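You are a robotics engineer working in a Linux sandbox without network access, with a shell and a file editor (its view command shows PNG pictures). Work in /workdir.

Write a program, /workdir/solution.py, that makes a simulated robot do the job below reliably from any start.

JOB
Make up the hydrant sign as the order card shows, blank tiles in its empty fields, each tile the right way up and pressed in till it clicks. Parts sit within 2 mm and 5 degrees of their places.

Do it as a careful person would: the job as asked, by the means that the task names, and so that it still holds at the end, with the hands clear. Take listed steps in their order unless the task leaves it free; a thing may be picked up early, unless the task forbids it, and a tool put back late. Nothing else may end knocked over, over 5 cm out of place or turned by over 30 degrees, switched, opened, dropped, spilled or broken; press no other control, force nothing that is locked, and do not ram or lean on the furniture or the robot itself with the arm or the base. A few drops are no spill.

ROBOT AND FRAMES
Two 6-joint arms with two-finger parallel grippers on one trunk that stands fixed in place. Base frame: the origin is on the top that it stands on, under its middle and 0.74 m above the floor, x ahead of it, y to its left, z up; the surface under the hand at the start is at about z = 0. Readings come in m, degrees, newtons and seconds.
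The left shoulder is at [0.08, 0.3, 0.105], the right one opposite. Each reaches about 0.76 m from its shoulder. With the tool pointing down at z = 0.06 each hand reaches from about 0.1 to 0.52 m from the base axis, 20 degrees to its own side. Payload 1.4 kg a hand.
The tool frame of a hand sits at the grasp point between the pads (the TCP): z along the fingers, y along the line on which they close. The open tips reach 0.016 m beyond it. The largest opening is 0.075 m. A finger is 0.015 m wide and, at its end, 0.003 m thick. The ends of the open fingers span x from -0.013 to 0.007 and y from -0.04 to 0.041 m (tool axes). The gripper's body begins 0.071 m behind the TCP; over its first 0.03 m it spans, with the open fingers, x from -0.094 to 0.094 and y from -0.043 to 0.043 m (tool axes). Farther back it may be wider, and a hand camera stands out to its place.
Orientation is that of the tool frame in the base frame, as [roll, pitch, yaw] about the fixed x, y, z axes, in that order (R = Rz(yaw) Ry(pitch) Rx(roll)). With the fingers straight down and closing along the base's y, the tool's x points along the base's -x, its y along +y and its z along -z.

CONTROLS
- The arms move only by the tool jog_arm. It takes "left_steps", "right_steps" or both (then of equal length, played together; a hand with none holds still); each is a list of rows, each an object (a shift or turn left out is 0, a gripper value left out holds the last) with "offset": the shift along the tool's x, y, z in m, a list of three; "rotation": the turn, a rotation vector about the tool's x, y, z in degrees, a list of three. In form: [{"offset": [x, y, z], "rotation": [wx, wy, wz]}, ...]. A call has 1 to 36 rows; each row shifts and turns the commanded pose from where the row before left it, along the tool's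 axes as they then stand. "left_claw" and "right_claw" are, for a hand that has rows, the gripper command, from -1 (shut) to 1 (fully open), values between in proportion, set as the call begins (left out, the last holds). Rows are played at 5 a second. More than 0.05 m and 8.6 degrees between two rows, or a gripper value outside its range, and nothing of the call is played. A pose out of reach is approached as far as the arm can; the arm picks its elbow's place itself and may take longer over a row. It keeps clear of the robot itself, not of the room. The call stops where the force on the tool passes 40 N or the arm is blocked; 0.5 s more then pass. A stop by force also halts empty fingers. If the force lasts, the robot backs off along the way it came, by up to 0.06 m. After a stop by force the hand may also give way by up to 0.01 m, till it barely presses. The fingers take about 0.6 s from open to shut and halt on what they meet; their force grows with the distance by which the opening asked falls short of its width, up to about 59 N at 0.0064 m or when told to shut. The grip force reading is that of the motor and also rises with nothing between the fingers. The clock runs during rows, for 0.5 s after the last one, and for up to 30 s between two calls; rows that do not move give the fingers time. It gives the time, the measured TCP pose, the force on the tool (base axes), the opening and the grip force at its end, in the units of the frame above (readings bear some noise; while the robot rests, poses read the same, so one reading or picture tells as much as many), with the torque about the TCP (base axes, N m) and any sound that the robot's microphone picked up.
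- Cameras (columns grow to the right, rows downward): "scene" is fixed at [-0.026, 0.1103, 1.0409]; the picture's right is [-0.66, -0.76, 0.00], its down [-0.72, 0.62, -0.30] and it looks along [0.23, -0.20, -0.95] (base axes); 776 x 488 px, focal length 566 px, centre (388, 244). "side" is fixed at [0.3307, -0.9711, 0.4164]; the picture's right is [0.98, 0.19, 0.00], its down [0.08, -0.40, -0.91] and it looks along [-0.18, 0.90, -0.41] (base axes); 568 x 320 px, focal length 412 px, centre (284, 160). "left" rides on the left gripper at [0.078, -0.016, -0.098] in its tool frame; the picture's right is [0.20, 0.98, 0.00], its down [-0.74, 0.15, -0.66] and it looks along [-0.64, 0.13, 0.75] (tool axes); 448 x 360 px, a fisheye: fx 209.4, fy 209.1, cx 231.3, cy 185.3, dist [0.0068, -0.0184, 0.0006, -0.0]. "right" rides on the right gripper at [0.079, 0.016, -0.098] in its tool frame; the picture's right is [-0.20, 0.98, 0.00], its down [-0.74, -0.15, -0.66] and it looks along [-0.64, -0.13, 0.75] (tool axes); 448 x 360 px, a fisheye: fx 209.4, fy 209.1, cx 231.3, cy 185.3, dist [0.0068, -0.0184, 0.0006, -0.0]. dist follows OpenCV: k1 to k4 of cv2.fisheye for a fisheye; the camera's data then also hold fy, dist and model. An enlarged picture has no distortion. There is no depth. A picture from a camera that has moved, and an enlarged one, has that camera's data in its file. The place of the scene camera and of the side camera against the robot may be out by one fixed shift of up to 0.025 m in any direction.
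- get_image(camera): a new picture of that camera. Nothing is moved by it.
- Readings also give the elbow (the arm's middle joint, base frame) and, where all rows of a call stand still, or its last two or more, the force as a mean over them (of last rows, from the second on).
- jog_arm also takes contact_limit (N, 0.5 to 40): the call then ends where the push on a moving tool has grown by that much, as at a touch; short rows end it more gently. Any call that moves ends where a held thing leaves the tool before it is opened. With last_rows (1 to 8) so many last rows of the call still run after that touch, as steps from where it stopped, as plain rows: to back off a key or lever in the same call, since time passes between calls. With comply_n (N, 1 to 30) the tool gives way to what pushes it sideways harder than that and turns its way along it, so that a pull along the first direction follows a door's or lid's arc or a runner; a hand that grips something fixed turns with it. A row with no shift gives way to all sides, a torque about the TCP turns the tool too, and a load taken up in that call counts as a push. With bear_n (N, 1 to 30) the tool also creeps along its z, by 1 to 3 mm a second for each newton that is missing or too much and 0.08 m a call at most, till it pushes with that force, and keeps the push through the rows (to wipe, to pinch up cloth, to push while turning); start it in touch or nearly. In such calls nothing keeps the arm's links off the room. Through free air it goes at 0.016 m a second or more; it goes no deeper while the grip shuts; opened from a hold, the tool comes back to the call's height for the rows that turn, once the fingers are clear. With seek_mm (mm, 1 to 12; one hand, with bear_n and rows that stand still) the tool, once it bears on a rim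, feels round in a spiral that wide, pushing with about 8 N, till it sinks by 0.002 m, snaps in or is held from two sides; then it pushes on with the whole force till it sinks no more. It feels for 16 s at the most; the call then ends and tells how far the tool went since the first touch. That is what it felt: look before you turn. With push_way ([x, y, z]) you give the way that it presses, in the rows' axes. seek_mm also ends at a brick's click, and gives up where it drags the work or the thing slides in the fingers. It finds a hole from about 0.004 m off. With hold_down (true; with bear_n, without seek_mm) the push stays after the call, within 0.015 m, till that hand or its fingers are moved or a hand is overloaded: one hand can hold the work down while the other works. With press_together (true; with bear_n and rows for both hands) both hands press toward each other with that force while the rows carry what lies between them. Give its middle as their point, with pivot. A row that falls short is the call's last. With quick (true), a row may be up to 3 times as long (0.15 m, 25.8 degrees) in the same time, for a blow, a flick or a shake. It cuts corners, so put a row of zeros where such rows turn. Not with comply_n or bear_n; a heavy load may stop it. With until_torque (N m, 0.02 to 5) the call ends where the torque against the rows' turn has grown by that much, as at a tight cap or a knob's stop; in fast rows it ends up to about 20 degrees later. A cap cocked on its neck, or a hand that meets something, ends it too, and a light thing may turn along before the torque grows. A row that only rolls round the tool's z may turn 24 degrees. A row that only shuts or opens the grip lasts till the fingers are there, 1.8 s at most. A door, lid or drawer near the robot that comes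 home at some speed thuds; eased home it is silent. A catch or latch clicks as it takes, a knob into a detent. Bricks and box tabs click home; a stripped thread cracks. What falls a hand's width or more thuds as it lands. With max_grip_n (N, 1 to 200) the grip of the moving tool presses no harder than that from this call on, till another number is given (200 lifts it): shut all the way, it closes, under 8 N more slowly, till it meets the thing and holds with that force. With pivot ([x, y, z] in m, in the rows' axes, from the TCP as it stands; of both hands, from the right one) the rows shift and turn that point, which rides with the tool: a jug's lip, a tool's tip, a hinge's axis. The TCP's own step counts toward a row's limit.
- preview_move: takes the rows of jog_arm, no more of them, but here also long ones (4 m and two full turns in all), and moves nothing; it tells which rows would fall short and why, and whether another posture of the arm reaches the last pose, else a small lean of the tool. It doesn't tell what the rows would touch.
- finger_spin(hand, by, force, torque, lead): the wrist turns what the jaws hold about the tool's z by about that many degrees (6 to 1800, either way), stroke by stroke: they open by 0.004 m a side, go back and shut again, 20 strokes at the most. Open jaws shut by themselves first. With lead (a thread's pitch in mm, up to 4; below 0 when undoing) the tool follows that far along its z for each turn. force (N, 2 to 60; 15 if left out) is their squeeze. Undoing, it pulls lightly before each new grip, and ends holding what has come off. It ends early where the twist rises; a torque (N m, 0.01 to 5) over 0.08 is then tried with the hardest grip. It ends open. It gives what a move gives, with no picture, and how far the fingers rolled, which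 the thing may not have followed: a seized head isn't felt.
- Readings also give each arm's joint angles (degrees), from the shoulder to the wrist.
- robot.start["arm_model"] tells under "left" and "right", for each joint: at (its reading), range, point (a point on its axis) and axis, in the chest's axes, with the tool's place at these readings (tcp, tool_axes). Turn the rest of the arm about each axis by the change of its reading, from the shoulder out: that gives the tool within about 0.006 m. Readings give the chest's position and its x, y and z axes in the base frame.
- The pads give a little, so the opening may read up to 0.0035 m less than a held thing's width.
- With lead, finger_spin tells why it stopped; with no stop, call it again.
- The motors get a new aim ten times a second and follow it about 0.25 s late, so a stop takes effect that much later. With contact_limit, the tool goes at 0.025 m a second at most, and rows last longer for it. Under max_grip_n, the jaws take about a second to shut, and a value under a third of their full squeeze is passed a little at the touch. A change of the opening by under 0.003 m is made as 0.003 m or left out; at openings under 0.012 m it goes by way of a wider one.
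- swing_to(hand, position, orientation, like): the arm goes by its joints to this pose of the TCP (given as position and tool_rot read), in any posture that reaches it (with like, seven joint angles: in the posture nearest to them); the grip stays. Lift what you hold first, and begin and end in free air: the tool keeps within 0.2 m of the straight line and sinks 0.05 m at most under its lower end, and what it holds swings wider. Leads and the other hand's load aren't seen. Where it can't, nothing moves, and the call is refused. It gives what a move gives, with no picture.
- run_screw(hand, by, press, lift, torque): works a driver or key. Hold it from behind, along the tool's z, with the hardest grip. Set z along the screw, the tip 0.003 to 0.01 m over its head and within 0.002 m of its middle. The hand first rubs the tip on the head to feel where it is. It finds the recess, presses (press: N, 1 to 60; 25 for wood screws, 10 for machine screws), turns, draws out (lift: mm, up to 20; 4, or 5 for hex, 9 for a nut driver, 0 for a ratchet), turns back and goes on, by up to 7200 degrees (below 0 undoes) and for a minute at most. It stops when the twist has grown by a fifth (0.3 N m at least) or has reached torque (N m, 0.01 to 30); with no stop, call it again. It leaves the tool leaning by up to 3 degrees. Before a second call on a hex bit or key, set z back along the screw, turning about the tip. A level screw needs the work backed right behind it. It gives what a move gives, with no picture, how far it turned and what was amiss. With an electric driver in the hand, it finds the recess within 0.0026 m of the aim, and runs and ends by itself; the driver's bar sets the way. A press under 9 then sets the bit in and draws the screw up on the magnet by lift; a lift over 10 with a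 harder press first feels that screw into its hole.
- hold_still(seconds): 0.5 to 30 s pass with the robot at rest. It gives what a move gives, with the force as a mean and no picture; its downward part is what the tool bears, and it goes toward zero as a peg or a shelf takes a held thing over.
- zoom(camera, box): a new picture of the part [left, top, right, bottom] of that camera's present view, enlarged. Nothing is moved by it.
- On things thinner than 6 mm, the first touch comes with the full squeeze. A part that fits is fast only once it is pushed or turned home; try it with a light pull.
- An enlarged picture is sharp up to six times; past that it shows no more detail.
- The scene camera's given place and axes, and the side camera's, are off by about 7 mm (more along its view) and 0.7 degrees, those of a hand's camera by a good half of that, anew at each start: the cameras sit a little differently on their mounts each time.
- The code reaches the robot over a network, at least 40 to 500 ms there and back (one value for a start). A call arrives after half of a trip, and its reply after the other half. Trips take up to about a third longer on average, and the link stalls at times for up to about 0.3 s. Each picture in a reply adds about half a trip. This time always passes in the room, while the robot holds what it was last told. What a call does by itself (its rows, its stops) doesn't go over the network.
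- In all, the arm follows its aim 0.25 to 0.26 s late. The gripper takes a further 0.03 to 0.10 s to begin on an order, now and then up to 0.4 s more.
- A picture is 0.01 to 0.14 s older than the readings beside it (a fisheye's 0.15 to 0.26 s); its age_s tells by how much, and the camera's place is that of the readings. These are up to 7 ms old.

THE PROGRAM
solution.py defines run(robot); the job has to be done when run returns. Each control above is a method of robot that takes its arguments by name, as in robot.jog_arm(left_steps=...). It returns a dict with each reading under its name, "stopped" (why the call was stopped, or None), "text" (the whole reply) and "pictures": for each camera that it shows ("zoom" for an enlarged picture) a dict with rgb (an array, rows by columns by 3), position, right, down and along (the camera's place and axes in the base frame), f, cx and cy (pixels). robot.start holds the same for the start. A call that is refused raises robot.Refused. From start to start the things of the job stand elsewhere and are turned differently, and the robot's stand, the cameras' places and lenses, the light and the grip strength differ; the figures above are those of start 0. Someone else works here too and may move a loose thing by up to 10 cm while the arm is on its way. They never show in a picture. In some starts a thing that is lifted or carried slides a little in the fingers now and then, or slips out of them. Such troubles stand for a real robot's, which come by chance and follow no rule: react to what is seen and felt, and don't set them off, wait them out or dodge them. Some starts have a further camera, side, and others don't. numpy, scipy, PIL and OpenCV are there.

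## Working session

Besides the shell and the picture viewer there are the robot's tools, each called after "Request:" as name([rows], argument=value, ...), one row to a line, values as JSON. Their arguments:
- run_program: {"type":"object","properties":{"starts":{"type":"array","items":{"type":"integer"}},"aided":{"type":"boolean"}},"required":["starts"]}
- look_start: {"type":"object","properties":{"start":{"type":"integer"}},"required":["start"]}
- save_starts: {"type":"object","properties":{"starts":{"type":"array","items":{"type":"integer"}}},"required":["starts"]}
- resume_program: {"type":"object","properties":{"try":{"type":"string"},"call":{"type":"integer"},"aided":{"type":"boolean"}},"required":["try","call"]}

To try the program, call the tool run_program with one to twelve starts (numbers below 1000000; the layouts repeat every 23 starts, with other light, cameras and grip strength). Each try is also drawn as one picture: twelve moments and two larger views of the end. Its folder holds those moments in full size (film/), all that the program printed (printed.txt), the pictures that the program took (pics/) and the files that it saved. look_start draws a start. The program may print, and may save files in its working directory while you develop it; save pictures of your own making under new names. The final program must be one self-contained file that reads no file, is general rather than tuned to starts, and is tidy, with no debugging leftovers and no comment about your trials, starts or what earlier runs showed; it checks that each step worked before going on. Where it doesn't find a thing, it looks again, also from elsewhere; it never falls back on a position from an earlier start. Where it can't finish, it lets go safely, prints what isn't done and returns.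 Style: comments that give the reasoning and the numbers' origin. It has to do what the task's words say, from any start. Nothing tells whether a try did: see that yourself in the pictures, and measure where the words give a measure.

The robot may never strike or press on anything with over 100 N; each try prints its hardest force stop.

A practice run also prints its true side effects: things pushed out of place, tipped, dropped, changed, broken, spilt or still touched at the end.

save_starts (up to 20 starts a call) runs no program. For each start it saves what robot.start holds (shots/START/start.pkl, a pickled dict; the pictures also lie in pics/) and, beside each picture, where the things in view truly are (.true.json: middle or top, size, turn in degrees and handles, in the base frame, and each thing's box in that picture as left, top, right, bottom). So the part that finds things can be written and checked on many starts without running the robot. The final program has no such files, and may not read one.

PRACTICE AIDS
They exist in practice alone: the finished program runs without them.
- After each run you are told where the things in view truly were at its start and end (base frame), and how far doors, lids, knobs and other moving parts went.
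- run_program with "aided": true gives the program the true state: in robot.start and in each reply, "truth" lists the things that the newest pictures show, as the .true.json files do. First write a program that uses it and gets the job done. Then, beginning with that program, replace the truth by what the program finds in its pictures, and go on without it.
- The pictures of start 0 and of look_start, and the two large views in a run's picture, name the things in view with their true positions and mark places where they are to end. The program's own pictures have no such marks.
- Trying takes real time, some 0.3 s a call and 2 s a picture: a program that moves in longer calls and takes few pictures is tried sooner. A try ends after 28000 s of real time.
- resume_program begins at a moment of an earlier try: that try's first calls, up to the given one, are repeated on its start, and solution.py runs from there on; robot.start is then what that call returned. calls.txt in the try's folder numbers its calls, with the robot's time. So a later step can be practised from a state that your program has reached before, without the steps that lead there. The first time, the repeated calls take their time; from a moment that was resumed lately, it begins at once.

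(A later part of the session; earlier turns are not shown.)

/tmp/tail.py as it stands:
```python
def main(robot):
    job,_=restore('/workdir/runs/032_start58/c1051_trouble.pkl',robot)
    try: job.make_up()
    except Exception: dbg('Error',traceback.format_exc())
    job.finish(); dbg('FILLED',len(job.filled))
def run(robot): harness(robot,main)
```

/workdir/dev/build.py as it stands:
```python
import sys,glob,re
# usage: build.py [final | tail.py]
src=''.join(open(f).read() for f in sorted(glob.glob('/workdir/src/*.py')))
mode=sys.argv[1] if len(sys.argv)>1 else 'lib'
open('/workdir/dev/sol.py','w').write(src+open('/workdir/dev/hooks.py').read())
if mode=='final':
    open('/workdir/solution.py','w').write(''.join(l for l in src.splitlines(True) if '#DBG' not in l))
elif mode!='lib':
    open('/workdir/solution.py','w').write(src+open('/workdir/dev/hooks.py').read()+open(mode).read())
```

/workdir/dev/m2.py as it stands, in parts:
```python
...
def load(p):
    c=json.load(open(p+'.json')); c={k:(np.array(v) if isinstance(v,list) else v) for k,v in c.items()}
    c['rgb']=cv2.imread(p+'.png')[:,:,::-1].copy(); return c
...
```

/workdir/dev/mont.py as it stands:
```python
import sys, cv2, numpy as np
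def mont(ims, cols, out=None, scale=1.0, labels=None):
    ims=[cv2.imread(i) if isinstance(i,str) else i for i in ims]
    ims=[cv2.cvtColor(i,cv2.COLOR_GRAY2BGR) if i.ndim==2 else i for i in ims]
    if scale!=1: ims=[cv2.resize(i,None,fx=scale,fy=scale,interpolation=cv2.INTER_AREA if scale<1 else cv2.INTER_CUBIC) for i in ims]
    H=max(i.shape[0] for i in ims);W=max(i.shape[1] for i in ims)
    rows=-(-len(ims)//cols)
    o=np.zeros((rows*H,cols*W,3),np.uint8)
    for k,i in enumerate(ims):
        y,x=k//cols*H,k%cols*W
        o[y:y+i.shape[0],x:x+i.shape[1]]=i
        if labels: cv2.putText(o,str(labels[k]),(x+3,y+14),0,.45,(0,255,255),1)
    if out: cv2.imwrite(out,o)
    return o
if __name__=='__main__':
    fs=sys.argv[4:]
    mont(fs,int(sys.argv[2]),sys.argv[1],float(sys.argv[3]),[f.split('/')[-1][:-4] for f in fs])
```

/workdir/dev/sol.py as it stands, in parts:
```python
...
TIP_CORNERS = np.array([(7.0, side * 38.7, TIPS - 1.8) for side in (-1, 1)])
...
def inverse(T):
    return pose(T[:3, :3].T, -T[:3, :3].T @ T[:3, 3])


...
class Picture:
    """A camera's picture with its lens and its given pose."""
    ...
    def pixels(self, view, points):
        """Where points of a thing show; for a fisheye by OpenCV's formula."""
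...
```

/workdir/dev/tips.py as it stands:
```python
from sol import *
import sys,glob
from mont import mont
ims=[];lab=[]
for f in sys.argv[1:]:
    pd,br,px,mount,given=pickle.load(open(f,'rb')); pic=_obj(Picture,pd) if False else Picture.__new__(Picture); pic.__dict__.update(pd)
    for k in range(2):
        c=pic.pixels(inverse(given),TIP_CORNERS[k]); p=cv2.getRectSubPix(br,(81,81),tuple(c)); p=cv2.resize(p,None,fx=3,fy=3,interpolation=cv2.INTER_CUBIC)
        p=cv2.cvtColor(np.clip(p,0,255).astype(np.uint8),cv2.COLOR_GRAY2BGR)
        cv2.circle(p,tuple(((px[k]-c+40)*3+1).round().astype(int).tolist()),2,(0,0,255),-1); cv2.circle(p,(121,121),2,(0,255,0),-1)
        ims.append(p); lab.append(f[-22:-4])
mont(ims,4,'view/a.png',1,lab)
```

```bash
cd /workdir; cat src/60_plan.py
```

```text
    # -- what to do next --
    def open_fields(self):
        """The fields that may be filled now.

        A tile needs room on one side to slide in, and the fingers are wider than a narrow tile: so the
        narrow fields come before their neighbours, and no empty field is left between two tiles.
        """
        def may_wait(other, field):
            beyond = 2 * other - field
            hemmed = touching(other, beyond) and (beyond in self.filled or FIELDS[beyond][2] == NARROW)
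            return FIELDS[other][2] != NARROW and not hemmed

        return [field for field in range(len(FIELDS)) if field not in self.filled and all(
            may_wait(other, field) for other in {field - 1, field + 1} - self.filled if touching(field, other))]

    def missing(self):
        """The empty fields for which no tile has been found."""
        fits = np.zeros((len(self.loose), len(FIELDS)))
        for row, tile in enumerate(self.loose):
            fits[row] = [tile.upset() and size == tile.kind() for _, _, size in FIELDS]  # its print does not show
            fits[row, [field for field, _ in self.fields_for(tile)]] = 1
        fits[:, list(self.filled)] = 0
        served = {field for row, field in zip(*linear_sum_assignment(-fits)) if fits[row, field]}
        return set(range(len(FIELDS))) - self.filled - served

    def has_failed(self, arm, tool):
        """Whether a pose has failed before, as nearly as two looks at one tile agree: 8 mm and 6 degrees."""
        return any(other is arm and norm(tried[:2, 3] - tool[:2, 3]) < 8 and norm(turn_of(inverse(tried) @ tool)) < 6
                   for other, tried in self.failed)

    def can_grip(self, arm, tile, place, grip, room):
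        """Whether an arm gets its open fingers round a tile at a place with that much room to spare."""
        tool = place @ grip.tool
        if self.has_failed(arm, tool):
            return False
        # No part of the hand comes low farther than 200 mm from its fingers.
        others = [other for other in self.loose if other is not tile and norm(other.place[:2, 3] - place[:2, 3]) < 200]
        return all(angles is not None and self.clearance(arm, angles, grip.opening, others) > room
                   for angles in (arm.solve(stop, 3) for stop in (tool, arm.lifted(tool))))

    def approaches(self, field):
        """How far the hand has to lean at a field, and the arms, yaws and corners with which a tile gets in.

        Upright, the wrist may not bend far enough for the far fields. There must be room for the hover
        above the recess, and for an arm that reaches 12 mm less far than its motors tell.
        """
        def reaches(arm, yaw, way, lean):
            grip = Grip(FIELDS[field][2], yaw, 0, lean)
            tools = (tipped(field, np.array(way), 0, 0, share) @ grip.tool for share in (0, 1))
            return all(arm.solve(shift(z=10) @ arm.outward(tool, 12), 4) is not None for tool in tools)

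        known = [arm for arm in self.arms if len(arm.sightings) >= 3]
        for lean in (0, 6, -6, 12, -12):
            if field not in self.reached:
                ways = [(arm.name, yaw, way) for arm, yaw, way in product(known, (0, 180), product((1, -1), repeat=2))
                        if reaches(arm, yaw, way, lean)]
                if ways:
                    self.reached[field] = lean, ways
        return self.reached.setdefault(field, (0, []))

    def grip_for(self, field, yaw):
        return Grip(FIELDS[field][2], yaw, 0, self.approaches(field)[0])

    def corners_for(self, arm, field, yaw):
        """The corners of a recess into which an arm can slide a tile: it comes from a side with no tile."""
        return [np.array(way) for *how, way in self.approaches(field)[1] if how == [arm.name, yaw]
                and not (touching(field, field - way[0]) and field - way[0] in self.filled)]

    def can_set(self, arm, field, yaw):
        tool = seat(field) @ self.grip_for(field, yaw).tool
        return self.corners_for(arm, field, yaw) and not self.has_failed(arm, tool)

    def ways_in(self, tile, place, fits, room):
        """How a tile at a place can be taken straight to one of the fields: arm, grip, field and turn."""
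        for arm, yaw, (field, turn) in product(self.by_turn(), (0, 180), fits):
            grip = self.grip_for(field, yaw)
            if self.can_set(arm, field, (yaw + turn) % 360) and self.can_grip(arm, tile, place, grip, room):
                yield arm, grip, field, turn

    def by_turn(self):
        """The arms, the working one first: changing over takes as long as a move."""
        return sorted(self.arms, key=lambda arm: arm is not self.working)

    def nearest_arms(self, tile):
        return sorted(self.arms, key=lambda arm: arm.radius(tile.place))

    def free_places(self, tile, near):
        """Places on the table where a tile would lie well apart from all else, the nearest first.

        They lie within the given reach of a hand that points down. Between two tiles' middles, 62 mm leave room
        for an open finger whichever way they are turned.
        """
        spots = carry(self.base, [(x, y, 0) for x in range(150, 460, 20) for y in range(-460, 461, 20)])[:, :2]
        free = rectangle_distance(spots, HOLDER) > 40
        for other in self.loose:
            free &= (other is tile) | (np.linalg.norm(spots - other.place[:2, 3], axis=1) > 62)
        for arm in self.arms:
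            free &= np.linalg.norm(spots - arm.foot()[:2], axis=1) > ELBOW_ROOM
        return sorted(spots[free], key=lambda spot: norm(spot - near[:2]))

    def relay(self, arm, tile, room, takers, will_do):
        """A move that lays a tile where it will do for one of the takers, even if it comes to lie 10 degrees off.

        Beyond 470 mm from its foot no arm points its hand down.
        """
        grips = (grip for grip in grips_for(tile.size) if self.can_grip(arm, tile, tile.place, grip, room))
        grips = list(islice(grips, 4))
        for spot in self.free_places(tile, tile.place[:3, 3]) if grips and takers else []:
            if norm(spot - arm.foot()[:2]) > 470 or min(norm(spot - other.foot()[:2]) for other in takers) > 470:
                continue
            for turn in (0, 180, 45, -45, 135, -135, 90, -90):
                place = lying(tile.size, level(*spot, 0, turn))
                grip = next((grip for grip in grips if self.can_grip(arm, tile, place @ grip.squaring, grip, 8)), None)
                if grip and all(will_do(place @ level(0, 0, 0, off)) for off in (0, -10, 10)):
                    return arm, tile, grip, place
        return None

    def due(self):
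        """The tiles for the open fields, each with its fields and turns."""
        now = self.open_fields()
        due = [(tile, [fit for fit in self.fields_for(tile) if fit[0] in now]) for tile in self.loose]
        return [(tile, fits) for tile, fits in due if fits]

    def plan(self):
        """The next move: arm, tile, grip, and a field with the tile's turn or else a place.

        Tiles with 3 mm of room round the fingers go first, and so make room for the others. In the end a
        finger may brush a neighbour, which only slides.
        """
        due = [(tile, fits) for tile, fits in self.due() if tile.refusals < REFUSALS]
        for room in (3, 1, -1):
            ways = [(tile, fits, list(self.ways_in(tile, tile.place, fits, room))) for tile, fits in due]
            direct = {field for _, _, options in ways for _, _, field, _ in options}
            for arm in self.by_turn():
                for tile, _, options in ways:
                    for other, grip, field, turn in options:
                        if other is arm:
                            return arm, tile, grip, (field, turn)
                for tile, fits, options in ways:
                    if not (options or direct.issuperset(field for field, _ in fits)):
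                        move = self.plan_relay(arm, tile, fits, room)
                        if move:
                            return move
        # Rolling needs much room, so it waits till few tiles are left.
        return next(filter(None, (self.plan_roll(tile) for tile in self.loose
                                  if tile.upset() and tile.doubts < 2 and tile.refusals < REFUSALS)), None)

    def plan_relay(self, arm, tile, fits, room):
        """A move that lays a tile where an arm can take it to one of its fields, with 8 mm for this arm's error."""
        setters = [other for other in self.arms
                   if any(self.can_set(other, field, yaw) for field, _ in fits for yaw in (0, 180))]
        return self.relay(arm, tile, room, setters, lambda place: any(self.ways_in(tile, place, fits, 8)))

    def rolls(self, tile, place, room):
        """The arms and grips that can roll a tile at a place. One just stood up has to go on the same way round."""
        onward = tile.size in EDGEWISE and self.swung is not None and norm((place - self.swung)[:2, 3]) < ASTRAY
        for arm, yaw in product(self.nearest_arms(tile), (90, 270) if tile.size == NUMBER else (0, 180)):
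            grip = Roll(tile.size, yaw)
            backward = onward and (place @ level(0, 0, 0, yaw))[:3, 0] @ self.swung[:3, 2] < 0
            if not backward and self.can_grip(arm, tile, place, grip, room):
                yield arm, grip

    def plan_roll(self, tile):
        """A move that rolls a tile on by a quarter turn, or else one that lays it where that can be done."""
        onward = Roll(on_edge(tile.kind()), 0)
        for arm, grip in self.rolls(tile, tile.place, 1):
            # With its camera toward the arm's foot the swung hand points outward, which the wrist does easily.
            for aside, spot in product((0, 30, -30, 60, -60, 90, -90), self.free_places(tile, tile.place[:3, 3])[:150]):
                inward = arm.foot()[:2] - spot
                place = level(*spot, 0, heading(inward) + aside)
                swung = grip.swung(lying(tile.size, place @ level(0, 0, 0, -grip.yaw)))
                if norm(inward) > ELBOW_ROOM + 50 and self.can_grip(arm, tile, swung, grip, 8) and (
                        tile.size in EDGEWISE or self.can_grip(arm, tile, lying(onward.size, place), onward, 8)):
                    return arm, tile, grip, swung
        return next(filter(None, (self.relay(arm, tile, 1, [arm], lambda place: any(self.rolls(tile, place, 8)))
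                                  for arm in self.nearest_arms(tile))), None)

    def rehearse(self, arm, place, grip):
        """Ask the robot whether the hand gets down to a pose, also if friction leaves it 3 mm nearer the shoulder."""
        self.call_up(arm)
        tool = place @ grip.tool
        with suppress(Trouble):
            descent = [arm.reach(arm.lifted(arm.outward(tool, -3), by)) for by in (None, POISED, THICK, 0)]
            if arm.allows(self.route(arm, arm.reach(arm.lifted(tool)), grip.opening), descent):
                return True
        self.failed.append((arm, tool))
        return False

    def step(self, arm, tile, grip, goal):
        """Make one move of the plan. Returns False if the robot will not go that way."""
        to_field = isinstance(goal, tuple)
        dbg('PLAN', arm.name, tile.size, untwist(tile.place), grip.yaw, untwist(grip.tool @ POINT_DOWN)[3:], goal if to_field else untwist(goal))  #DBG
        if not self.rehearse(arm, tile.place, grip):
            dbg('refused')  #DBG
            tile.refusals += 1
            return False
        fits, expected = self.fields_for(tile), tile.place
        with self.trying(arm, tile.place @ grip.tool):
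            place = self.behold(arm, tile, grip)
        same_print = goal in self.fields_for(tile) if to_field else self.fields_for(tile) == fits
        if tile.place is not expected or not same_print:
            tile.doubts += 0.5  # from close by it lies elsewhere, is another tile, or is the other way up
            return True
        if arm.radius(place) < CRAMPED and not self.rehearse(arm, place, grip):
            dbg('too near')  #DBG
            tile.place = lying(tile.size, place)
            return True
        if not (to_field or self.rehearse(arm, goal @ grip.squaring, grip)):  # only now from where the tile starts
            dbg('goal refused')  #DBG
            tile.refusals += 1
            return False
        with self.trying(arm, tile.place @ grip.tool):
            self.take(arm, tile, self.settle(arm, tile, place, grip), grip)
        if not to_field:
            with self.trying(arm, goal @ grip.squaring @ grip.tool):
                self.bring(arm, goal)
                self.put(arm, goal)
            self.last = None
            if isinstance(grip, Roll):  # how it has fallen remains to be seen
                self.swung = goal
                self.loose.remove(tile)
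            return True
        field, turn = goal
        arm.heard = ""
        with self.trying(arm, seat(field) @ level(0, 0, 0, turn) @ grip.tool):
            self.press(arm, field, self.insert(arm, field, turn))
        self.last, self.before = None, self.glance()
        checkpoint(self, f'set{len(self.filled)}')  #DBG
        return True

    @contextmanager
    def trying(self, arm, tool):
        """If this goes wrong, other ways are tried before this one again."""
        self.failed.append((arm, tool))
        yield
        self.failed.pop()

    # -- when something has gone wrong --
    def lay_down(self):
        """Lay whatever is in the hand on the nearest free place; if the hand gets to none, right below."""
        arm = self.working
        if arm is not None and self.carried and not self.holding(arm):
            self.lost.append(arm.tool()[:2, 3])
        elif arm is not None and self.carried:
            tile, held, grip = self.carried
            spots = self.free_places(tile, (arm.tool() @ held)[:3, 3])
            places = (lying(tile.size, level(*spot, 0, turn)) for spot in spots for turn in (0, 180, 90, -90))
            with suppress(Trouble, StopIteration):
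                places = islice((place for place in places if self.can_grip(arm, tile, place, grip, 8)), REFUSALS)
                place = next(place for place in places if self.rehearse(arm, place, grip))
                self.bring(arm, place @ inverse(grip.squaring))
            here = arm.tool() @ held
            ground = self.heights(carry(here, box_corners(tile.size))).max()
            self.put(arm, shift(z=ground - TABLE) @ lying(tile.size, here))
        self.carried = None

    def fetch(self, stray):
        """Take a tile off the holder. White on white the hand's camera is no help, but here the arms are best known."""
        grips = grips_for(stray.size)
        for room, grip, arm in product((3, 1, -1, -4), grips, self.nearest_arms(stray)):
            if self.can_grip(arm, stray, stray.place, grip, room) and self.rehearse(arm, stray.place, grip):
                break
        else:
            self.failed.clear()
            raise Trouble("a tile lies on the holder where no hand gets at it")
        tool = stray.place @ grip.tool
        dbg('FETCH', arm.name, room, grip.yaw, untwist(grip.tool @ POINT_DOWN)[3:])  #DBG
        with self.trying(arm, tool):
            self.travel(arm, arm.reach(arm.lifted(tool, TRAVEL)), grip.opening)
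            arm.creep(arm.reach(tool))
            dbg('down', untwist(inverse(tool) @ arm.tool()))  #DBG
            self.take(arm, stray, inverse(grip.tool), grip)
        self.lay_down()

    def clear_holder(self):
        """Take the last tile off the holder, if it lies there."""
        if self.last is None:
            return
        picture = self.glance()
        flat, edgewise = (find_stray(self.before, picture, self.scene_view, size, self.heights)
                          for size in (self.last.kind(), on_edge(self.last.kind())))
        stray = edgewise if edgewise.agreement > flat.agreement + 0.1 else flat  # on edge is the rarer
        stray.face_down = self.last.face_down
        dbg('strays', flat.agreement, edgewise.agreement)  #DBG
        dbg('STRAY', stray.agreement, untwist(stray.place), self.missing()); overlay('stray', picture, (self.scene_view @ stray.place, tile_edges(stray.size)))  #DBG
        on_table = carry(stray.place, box_corners(stray.size))[:, 2].max() < TABLE + height_of(stray.size) + 1
        missed = any(FIELDS[field][2] == stray.kind() for field in self.missing())
        # A tile gives over 0.8 of an outline, one beside the holder up to 0.65, and shadows under 0.45.
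        if stray.agreement > (0.6 if missed else 0.75) and not on_table:
            self.loose = [tile for tile in self.loose if tile.distance(stray) > 15]  # itself, at the wrong height
            self.fetch(stray)
            self.survey()

    def suspect(self, known):
        """A blank too many, while a printed tile is missing, is that tile's back: the one where none lay before."""
        for size in {FIELDS[field][2] for field in self.missing()}:
            blanks = [tile for tile in self.loose
                      if tile.size == size and tile.blank() and not tile.upset() and tile.doubts < 1]
            if len(blanks) > len({field for tile in blanks for field, _ in self.fields_for(tile)} - self.filled):
                max(blanks, key=lambda tile: min(map(tile.distance, known), default=0)).face_down = True
                dbg('SUSPECT', [t.place[:2, 3] for t in self.loose if t.face_down])  #DBG

    def recover(self):
        """Lay down what is in the hand and find all tiles anew."""
        self.lay_down()
        known = list(self.loose)
        self.survey()
        for look in (self.clear_holder, self.search):
            look()
            self.suspect(known)

    def loosen(self):
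        """Rake out a tile that no grip takes, or rake apart two that lie on each other. Returns whether a hand did.

        A falling tile bounces and slides, but not beyond 150 mm.
        """
        stuck = [tile for tile, _ in self.due()] + [tile for tile in self.loose if tile.upset()]
        strokes = [(tile, THICK / 2) for tile in stuck  # unless it is on a free place already, which are 20 mm apart
                   if norm(self.free_places(tile, tile.place[:3, 3])[0] - tile.place[:2, 3]) > 20]
        if self.missing():
            height = THICK + 3 - 3 * (self.strokes % 3)  # the first stroke passes over flat tiles, the next go lower
            heaps = [tile for tile in self.loose if self.unclear(tile)] + self.patches
            strokes += [(heap, height) for heap in heaps
                        if any(norm(heap.place[:2, 3] - spot) < 150 for spot in self.lost)]
        return any(self.rake(*stroke) for stroke in strokes)

    def make_up(self):
        """Fill the fields. Four moves a tile, and a mishap with every one, are more than a good run needs."""
        moves, troubles, unsure = 0, 0, False
        while len(self.filled) < len(FIELDS):
            try:
                if unsure:
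                    self.recover()
                    if not (self.plan() or self.loosen()):
                        self.forgive()
                        troubles += 3  # starting afresh is worth only a few tries
                move = self.plan()
                if move is None:
                    raise Trouble("no tile for an open field is in reach")
                unsure = False
                moves += 1 if self.step(*move) else 1 / REFUSALS
            except Exception:  # a refused call, or a fit that breaks down on an odd picture, is a mishap like any other
                dbg('TROUBLE', traceback.format_exc().splitlines()[-1] if 'Trouble' in traceback.format_exc().splitlines()[-1] else traceback.format_exc()); checkpoint(self, 'trouble')  #DBG
                troubles, unsure = troubles + 1, True
                if troubles > 20:
                    raise
            if moves > 4 * len(FIELDS):
                raise Trouble("the tiles are moved about without getting any further")

    def forgive(self):
        """With no other way left, try again what has failed before, and read the tiles afresh."""
        self.failed.clear()
        for tile in self.loose:
            tile.doubts, tile.refusals, tile.visited = 0, 0, False

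    def finish(self):
        """Leave the hands empty and clear of the work, and tell what is not as the card shows."""
        for chore in (self.lay_down, self.park):
            try:
                chore()
            except (Trouble, self.robot.Refused) as trouble:
                print(f"Not done: {trouble}.")
        wrong = set(range(len(FIELDS))) - self.filled
        if self.before is not None:
            picture = self.scene_zoom(self.scene_view, box_corners(SIGN))
            for field in self.filled:
                ink = read_ink(picture, self.scene_view @ seat(field), FIELDS[field][2])
                dbg('final', field, ink_distance(self.order[field], ink))  #DBG
                if ink_distance(self.order[field], ink) > SAME_INK:
                    wrong.add(field)
        if wrong:
            numbers = ", ".join(str(field + 1) for field in sorted(wrong))
            print(f"Not done: these fields, counted in reading order, are not as the card shows: {numbers}.")
        else:
            print("Done: every tile has snapped in, and the sign reads as the card does.")


def run(robot):
    job = Job(robot)
    try:
        job.prepare()
        checkpoint(job, 'prep'); dbg('loose', len(job.loose), job.missing())  #DBG
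        job.make_up()
    except Exception as trouble:  # whatever it is, the hands must still let go and clear the work
        dbg('Error', traceback.format_exc())  #DBG
        print(f"Stopped: {trouble}.")
    job.finish()
    dbg('FILLED', len(job.filled))  #DBG
```

```bash
cd /workdir; python3 dev/build.py lib; python3 dev/tips.py runs/035_start67/tips_right.pkl runs/034_start67/tips_right.pkl runs/035_start67/tips_left.pkl runs/034_start67/tips_left.pkl; grep -E "^.{0,12}(tips|right cal|right sight)" runs/035_start67/out.txt | cut -c1-220 | head -50
```

```text
[51 43s] tips 6 [0.34 0.51 0.34 0.75] [130.2  318.98 319.58 352.16]
[59 59s] right sight 0.86 [43.85 25.82 81.01 73.19 89.73 -1.65]
[59 59s] right cal [  0.65   0.43  -0.29  -1.44  -0.01  -0.05  -1.06   1.26   0.05   0.08   0.06 307.99 -16.91  18.88 -88.95] rms 0.34
[63 64s] right sight 1.0 [42.02 24.32 84.44 71.03 90.99 40.58]
[63 64s] right cal [  0.64   0.43  -0.46  -1.76  -0.11  -2.72   3.65   5.18   0.21  -0.17  -0.08 314.71 -15.    18.55 -89.04] rms 0.58
[67 69s] right sight 1.0 [ 42.39  28.34  81.11  69.88  91.69 -48.11]
[67 69s] right cal [  0.55   0.48  -0.42  -1.67   0.02  -2.76   4.57   5.67   0.26  -0.13  -0.02 315.58 -15.25  18.99 -89.14] rms 0.59
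[71 72s] right sight 1.0 [ 48.89  41.    60.37  77.47  91.6  -42.18]
[71 72s] right cal [  0.94   0.08  -0.39  -1.63   0.09  -2.73   4.72   5.35   0.28  -0.1    0.02 316.7  -14.19  18.58 -89.2 ] rms 0.59
[75 75s] right sight 1.0 [ 62.18  39.4   64.85  75.77  91.47 -29.1 ]
[75 75s] right cal [  1.27   0.16  -0.76  -1.57   0.47  -2.72   4.66   4.78   0.33  -0.14   0.08 317.27 -13.55  16.85 -89.63] rms 0.9
[79 79s] right sight 1.0 [ 52.59  16.02  99.31  64.73  91.52 -38.27]
[79 79s] right cal [  1.04  -0.01  -0.42  -1.59   0.19  -2.36   4.48   5.87   0.39  -0.14   0.   317.13 -13.59  18.29 -89.31] rms 0.96
[79 79s] tips 6 [ 3.    9.71  4.67 37.07] [110.36 337.91 339.78 311.65]
[81 80s] tips 7 [ 9.99 19.61  4.54 37.08] [118.87 348.65 339.78 311.65]
[83 82s] tips 8 [10.12 19.58  0.11  0.69] [117.9  348.8  339.77 311.65]
[85 83s] tips 9 [ 9.29 12.11  0.11  0.69] [117.9  348.79 339.77 311.65]
[87 84s] tips 10 [ 7.46 12.48  0.09  0.9 ] [117.89 348.76 339.62 311.6 ]
[89 85s] tips 11 [ 7.46 12.48  0.09  0.9 ] [117.89 348.76 339.62 311.6 ]
[91 86s] tips 12 [1.58 1.2  0.09 0.9 ] [118.6  349.85 339.62 311.6 ]
[91 86s] right cal [  0.    -0.18   0.93  -1.58   0.03  -1.11   0.32  17.7    0.25   0.13  -0.32 314.9  -12.53  14.46 -88.75] rms 1.78
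```

View /workdir/view/a.png

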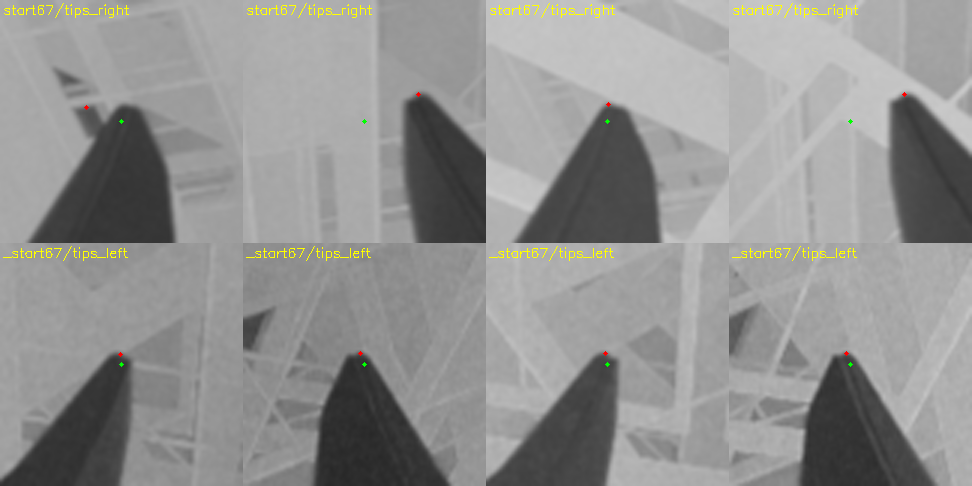

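```bash
cd /workdir; cat > dev/t40.py <<'EOF'
from sol import *
import sys,glob
res=[]
for f in sorted(glob.glob('runs/*/tips_*.pkl')):
    pd,br,px,mount,given=pickle.load(open(f,'rb')); pic=Picture.__new__(Picture); pic.__dict__.update(pd)
    view=inverse(given); half=32; out=[]
    for corner in TIP_CORNERS:
        here=pic.pixels(view,corner[None])[0]
        here=px[len(out)]
        patch = cv2.getRectSubPix(br, (2 * half + 1,) * 2, tuple(here))
        patch = cv2.resize(patch, None, fx=5, fy=5, interpolation=cv2.INTER_CUBIC)
        dark = patch < np.interp(0.5, (0, 1), np.percentile(patch, (3, 70)))
        _, labels, stats, _ = cv2.connectedComponentsWithStats(dark.astype(np.uint8))
        m=(labels == 1 + stats[1:, cv2.CC_STAT_AREA].argmax())
        pts=np.argwhere(m)[:,::-1].astype(np.int32)
        hull=np.zeros(m.shape,np.uint8); cv2.fillConvexPoly(hull,cv2.convexHull(pts),1)
        dent=cv2.distanceTransform((~m).astype(np.uint8),cv2.DIST_L2,5)[hull>0].max()/5
        out.append((round(float(dent),1), round(float(hull.sum()/m.sum()),3)))
    res.append((max(o[0] for o in out),f,out))
res.sort()
print(len(res)); print(np.array([r[0] for r in res]))
for r in res[-14:]: print(r)
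EOF
python3 dev/t40.py
```

```text
126
[0.4 0.4 0.4 0.4 0.4 0.4 0.4 0.4 0.4 0.4 0.4 0.4 0.4 0.4 0.4 0.4 0.4 0.6 0.6 0.6 0.6 0.6 0.6 0.6 0.6 0.6 0.6 0.6 0.6 0.6 0.6 0.6 0.6 0.6 0.6 0.6 0.6 0.6 0.7 0.7 0.7 0.7 0.7 0.7 0.7 0.7 0.7 0.7 0.8 0.8 0.8 0.8 0.8 0.8
 0.8 0.8 0.8 0.8 0.8 0.8 0.8 0.8 0.8 0.8 0.9 0.9 0.9 0.9 1.  1.  1.  1.  1.1 1.1 1.1 1.1 1.2 1.4 1.6 1.6 1.6 1.6 2.1 2.2 2.4 2.5 2.5 2.6 2.6 2.9 3.  3.  3.6 4.1 4.2 4.2 4.2 4.3 4.4 4.4 5.3 5.6 5.6 5.6 5.7 5.7 5.8 6.4
 6.6 6.6 6.6 6.8 6.9 6.9 7.  7.  7.  7.  7.5 7.6 7.7 8.1 8.3 8.9 9.  9.9]
(6.9, 'runs/021_start13/tips_right.pkl', [(0.9, 1.025), (6.9, 1.321)])
(6.9, 'runs/022_start32/tips_left.pkl', [(6.9, 1.271), (0.4, 1.018)])
(7.0, 'runs/020_start0/tips_left.pkl', [(7.0, 1.224), (0.6, 1.017)])
(7.0, 'runs/022_start30/tips_left.pkl', [(7.0, 1.294), (2.0, 1.054)])
(7.0, 'runs/027_start5/tips_right.pkl', [(0.7, 1.024), (7.0, 1.469)])
(7.0, 'runs/035_start67/tips_right.pkl', [(7.0, 1.184), (0.3, 1.012)])
(7.5, 'runs/025_start16/tips_right.pkl', [(0.7, 1.029), (7.5, 1.299)])
(7.6, 'runs/028_start49/tips_left.pkl', [(7.6, 1.316), (0.4, 1.016)])
(7.7, 'runs/017_start5/tips_left.pkl', [(7.7, 1.325), (0.6, 1.019)])
(8.1, 'runs/027_start7/tips_right.pkl', [(8.1, 1.504), (1.3, 1.037)])
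(8.3, 'runs/020_start13/tips_right.pkl', [(1.0, 1.025), (8.3, 1.433)])
(8.9, 'runs/022_start31/tips_right.pkl', [(0.8, 1.032), (8.9, 1.381)])
(9.0, 'runs/024_start0/tips_left.pkl', [(9.0, 1.564), (0.6, 1.017)])
(9.9, 'runs/026_start10/tips_left.pkl', [(9.9, 1.481), (0.7, 1.023)])
```

```bash
cd /workdir; cat > dev/t40.py <<'EOF'
from sol import *
import sys,glob
from mont import mont
res=[]
for f in sorted(glob.glob('runs/*/tips_*.pkl')):
    pd,br,px,mount,given=pickle.load(open(f,'rb')); pic=Picture.__new__(Picture); pic.__dict__.update(pd)
    view=inverse(given); half=32
    for k,corner in enumerate(TIP_CORNERS):
        here=px[k]
        patch = cv2.getRectSubPix(br, (2 * half + 1,) * 2, tuple(here))
        patch = cv2.resize(patch, None, fx=5, fy=5, interpolation=cv2.INTER_CUBIC)
        dark = patch < np.interp(0.5, (0, 1), np.percentile(patch, (3, 70)))
        _, labels, stats, _ = cv2.connectedComponentsWithStats(dark.astype(np.uint8))
        m=(labels == 1 + stats[1:, cv2.CC_STAT_AREA].argmax())
        yy,xx=np.indices(m.shape)
        m=m&(np.hypot(xx-162,yy-162)<5*18)
        pts=np.argwhere(m)[:,::-1].astype(np.int32)
        hull=np.zeros(m.shape,np.uint8); cv2.fillConvexPoly(hull,cv2.convexHull(pts),1)
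        dent=cv2.distanceTransform((~m).astype(np.uint8),cv2.DIST_L2,5)[hull>0].max()/5
        p=cv2.cvtColor(np.clip(patch,0,255).astype(np.uint8),cv2.COLOR_GRAY2BGR); cv2.circle(p,(162,162),4,(0,0,255),-1)
        res.append((round(float(dent),1),f[5:-4].replace('start','').replace('tips_','')+str(k),round(float(hull.sum()/m.sum()),3),m.sum()/25,p))
res.sort(key=lambda r:r[0])
print(len(res)); print(np.array([r[0] for r in res])[-60:])
print(np.sort([r[3] for r in res]).round()[[0,1,2,3,10,100,200,-10,-5,-4,-3,-2,-1]])
mont([r[4] for r in res[-30:]],6,'view/a.png',0.55,[f'{r[1]} {r[0]}' for r in res[-30:]])
EOF
python3 dev/t40.py
```

```text
252
[0.6 0.6 0.6 0.6 0.6 0.6 0.6 0.6 0.6 0.6 0.6 0.6 0.7 0.7 0.7 0.7 0.7 0.7 0.7 0.7 0.7 0.7 0.7 0.7 0.8 0.8 0.8 0.8 0.8 0.8 0.8 0.8 0.9 1.  1.1 1.1 1.1 1.1 1.2 1.2 1.6 1.8 2.  2.2 2.5 2.8 2.8 3.  3.  3.2 3.5 3.6 3.6 3.6
 3.8 3.8 3.8 4.2 5.2 5.4]
[ 92. 116. 172. 198. 209. 226. 257. 266. 276. 279. 280. 292. 306.]
```

View /workdir/view/a.png

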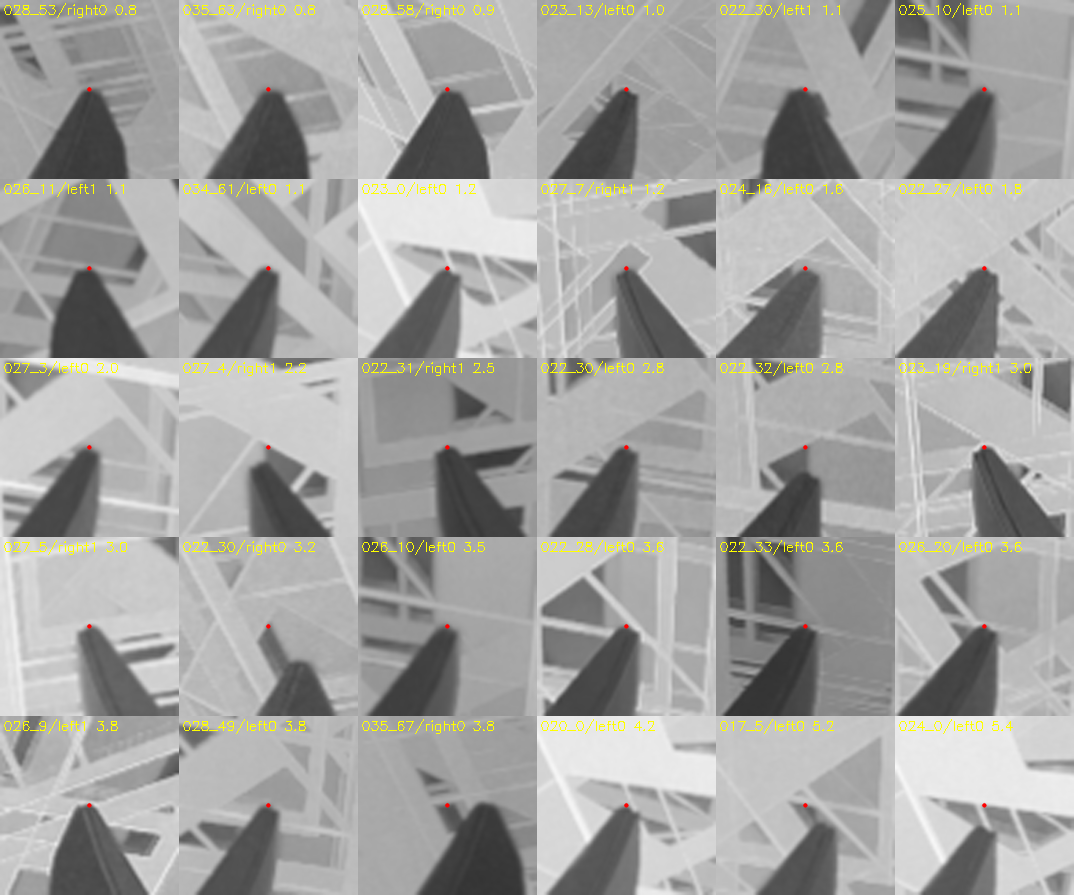

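```bash
cd /workdir; cat >> dev/t40.py <<'EOF'
print([(r[1],r[0],r[2]) for r in sorted(res,key=lambda r:r[2])[-32:]])
EOF
python3 dev/t40.py | tail -1; grep -h " cal \[" runs/03[45]*/out.txt runs/02[68]*/out.txt | awk '{print $NF}' | sort -n | tail -8 | tr '\n' ' '; for d in runs/02[68]* runs/03[45]*; do grep -E " tips [0-9]+ " $d/out.txt | awk '{n=$4; if (n<=p) printf "%s ", p; p=n} END {printf "%s | ", p}'; done
```

```text
[('022_28/left1', 0.6, 1.04), ('021_0/left0', 0.7, 1.04), ('024_16/left0', 1.6, 1.041), ('021_19/right1', 0.7, 1.042), ('023_13/left0', 1.0, 1.042), ('025_14/right1', 0.8, 1.045), ('025_10/left0', 1.1, 1.046), ('026_9/right1', 0.8, 1.051), ('027_7/right1', 1.2, 1.055), ('034_61/left0', 1.1, 1.057), ('023_0/left0', 1.2, 1.058), ('026_11/left1', 1.1, 1.062), ('027_7/right0', 0.4, 1.067), ('022_27/left0', 1.8, 1.084), ('027_4/right1', 2.2, 1.087), ('027_3/left0', 2.0, 1.096), ('022_30/left0', 2.8, 1.118), ('022_28/left0', 3.6, 1.128), ('022_31/right1', 2.5, 1.136), ('027_5/right1', 3.0, 1.14), ('023_19/right1', 3.0, 1.148), ('028_49/left0', 3.8, 1.164), ('026_20/left0', 3.6, 1.167), ('026_10/left0', 3.5, 1.171), ('022_32/left0', 2.8, 1.176), ('026_9/left1', 3.8, 1.193), ('022_33/left0', 3.6, 1.253), ('020_0/left0', 4.2, 1.258), ('035_67/right0', 3.8, 1.278), ('022_30/right0', 3.2, 1.31), ('017_5/left0', 5.2, 1.395), ('024_0/left0', 5.4, 1.503)]
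1.13 1.16 1.17 1.19 1.25 1.29 1.32 1.78  |  |  |  |  |  | 6 12 | 6 13 | 9 8 | 8 12 | 10 12 | 6 8 | 6 8 | 6 10 | 7 8 | 8 12 | 6 14 | 6 8 | 7 8 | 6 12 | 7 8 | 6 8 | 9 8 | 6 7 | 
```

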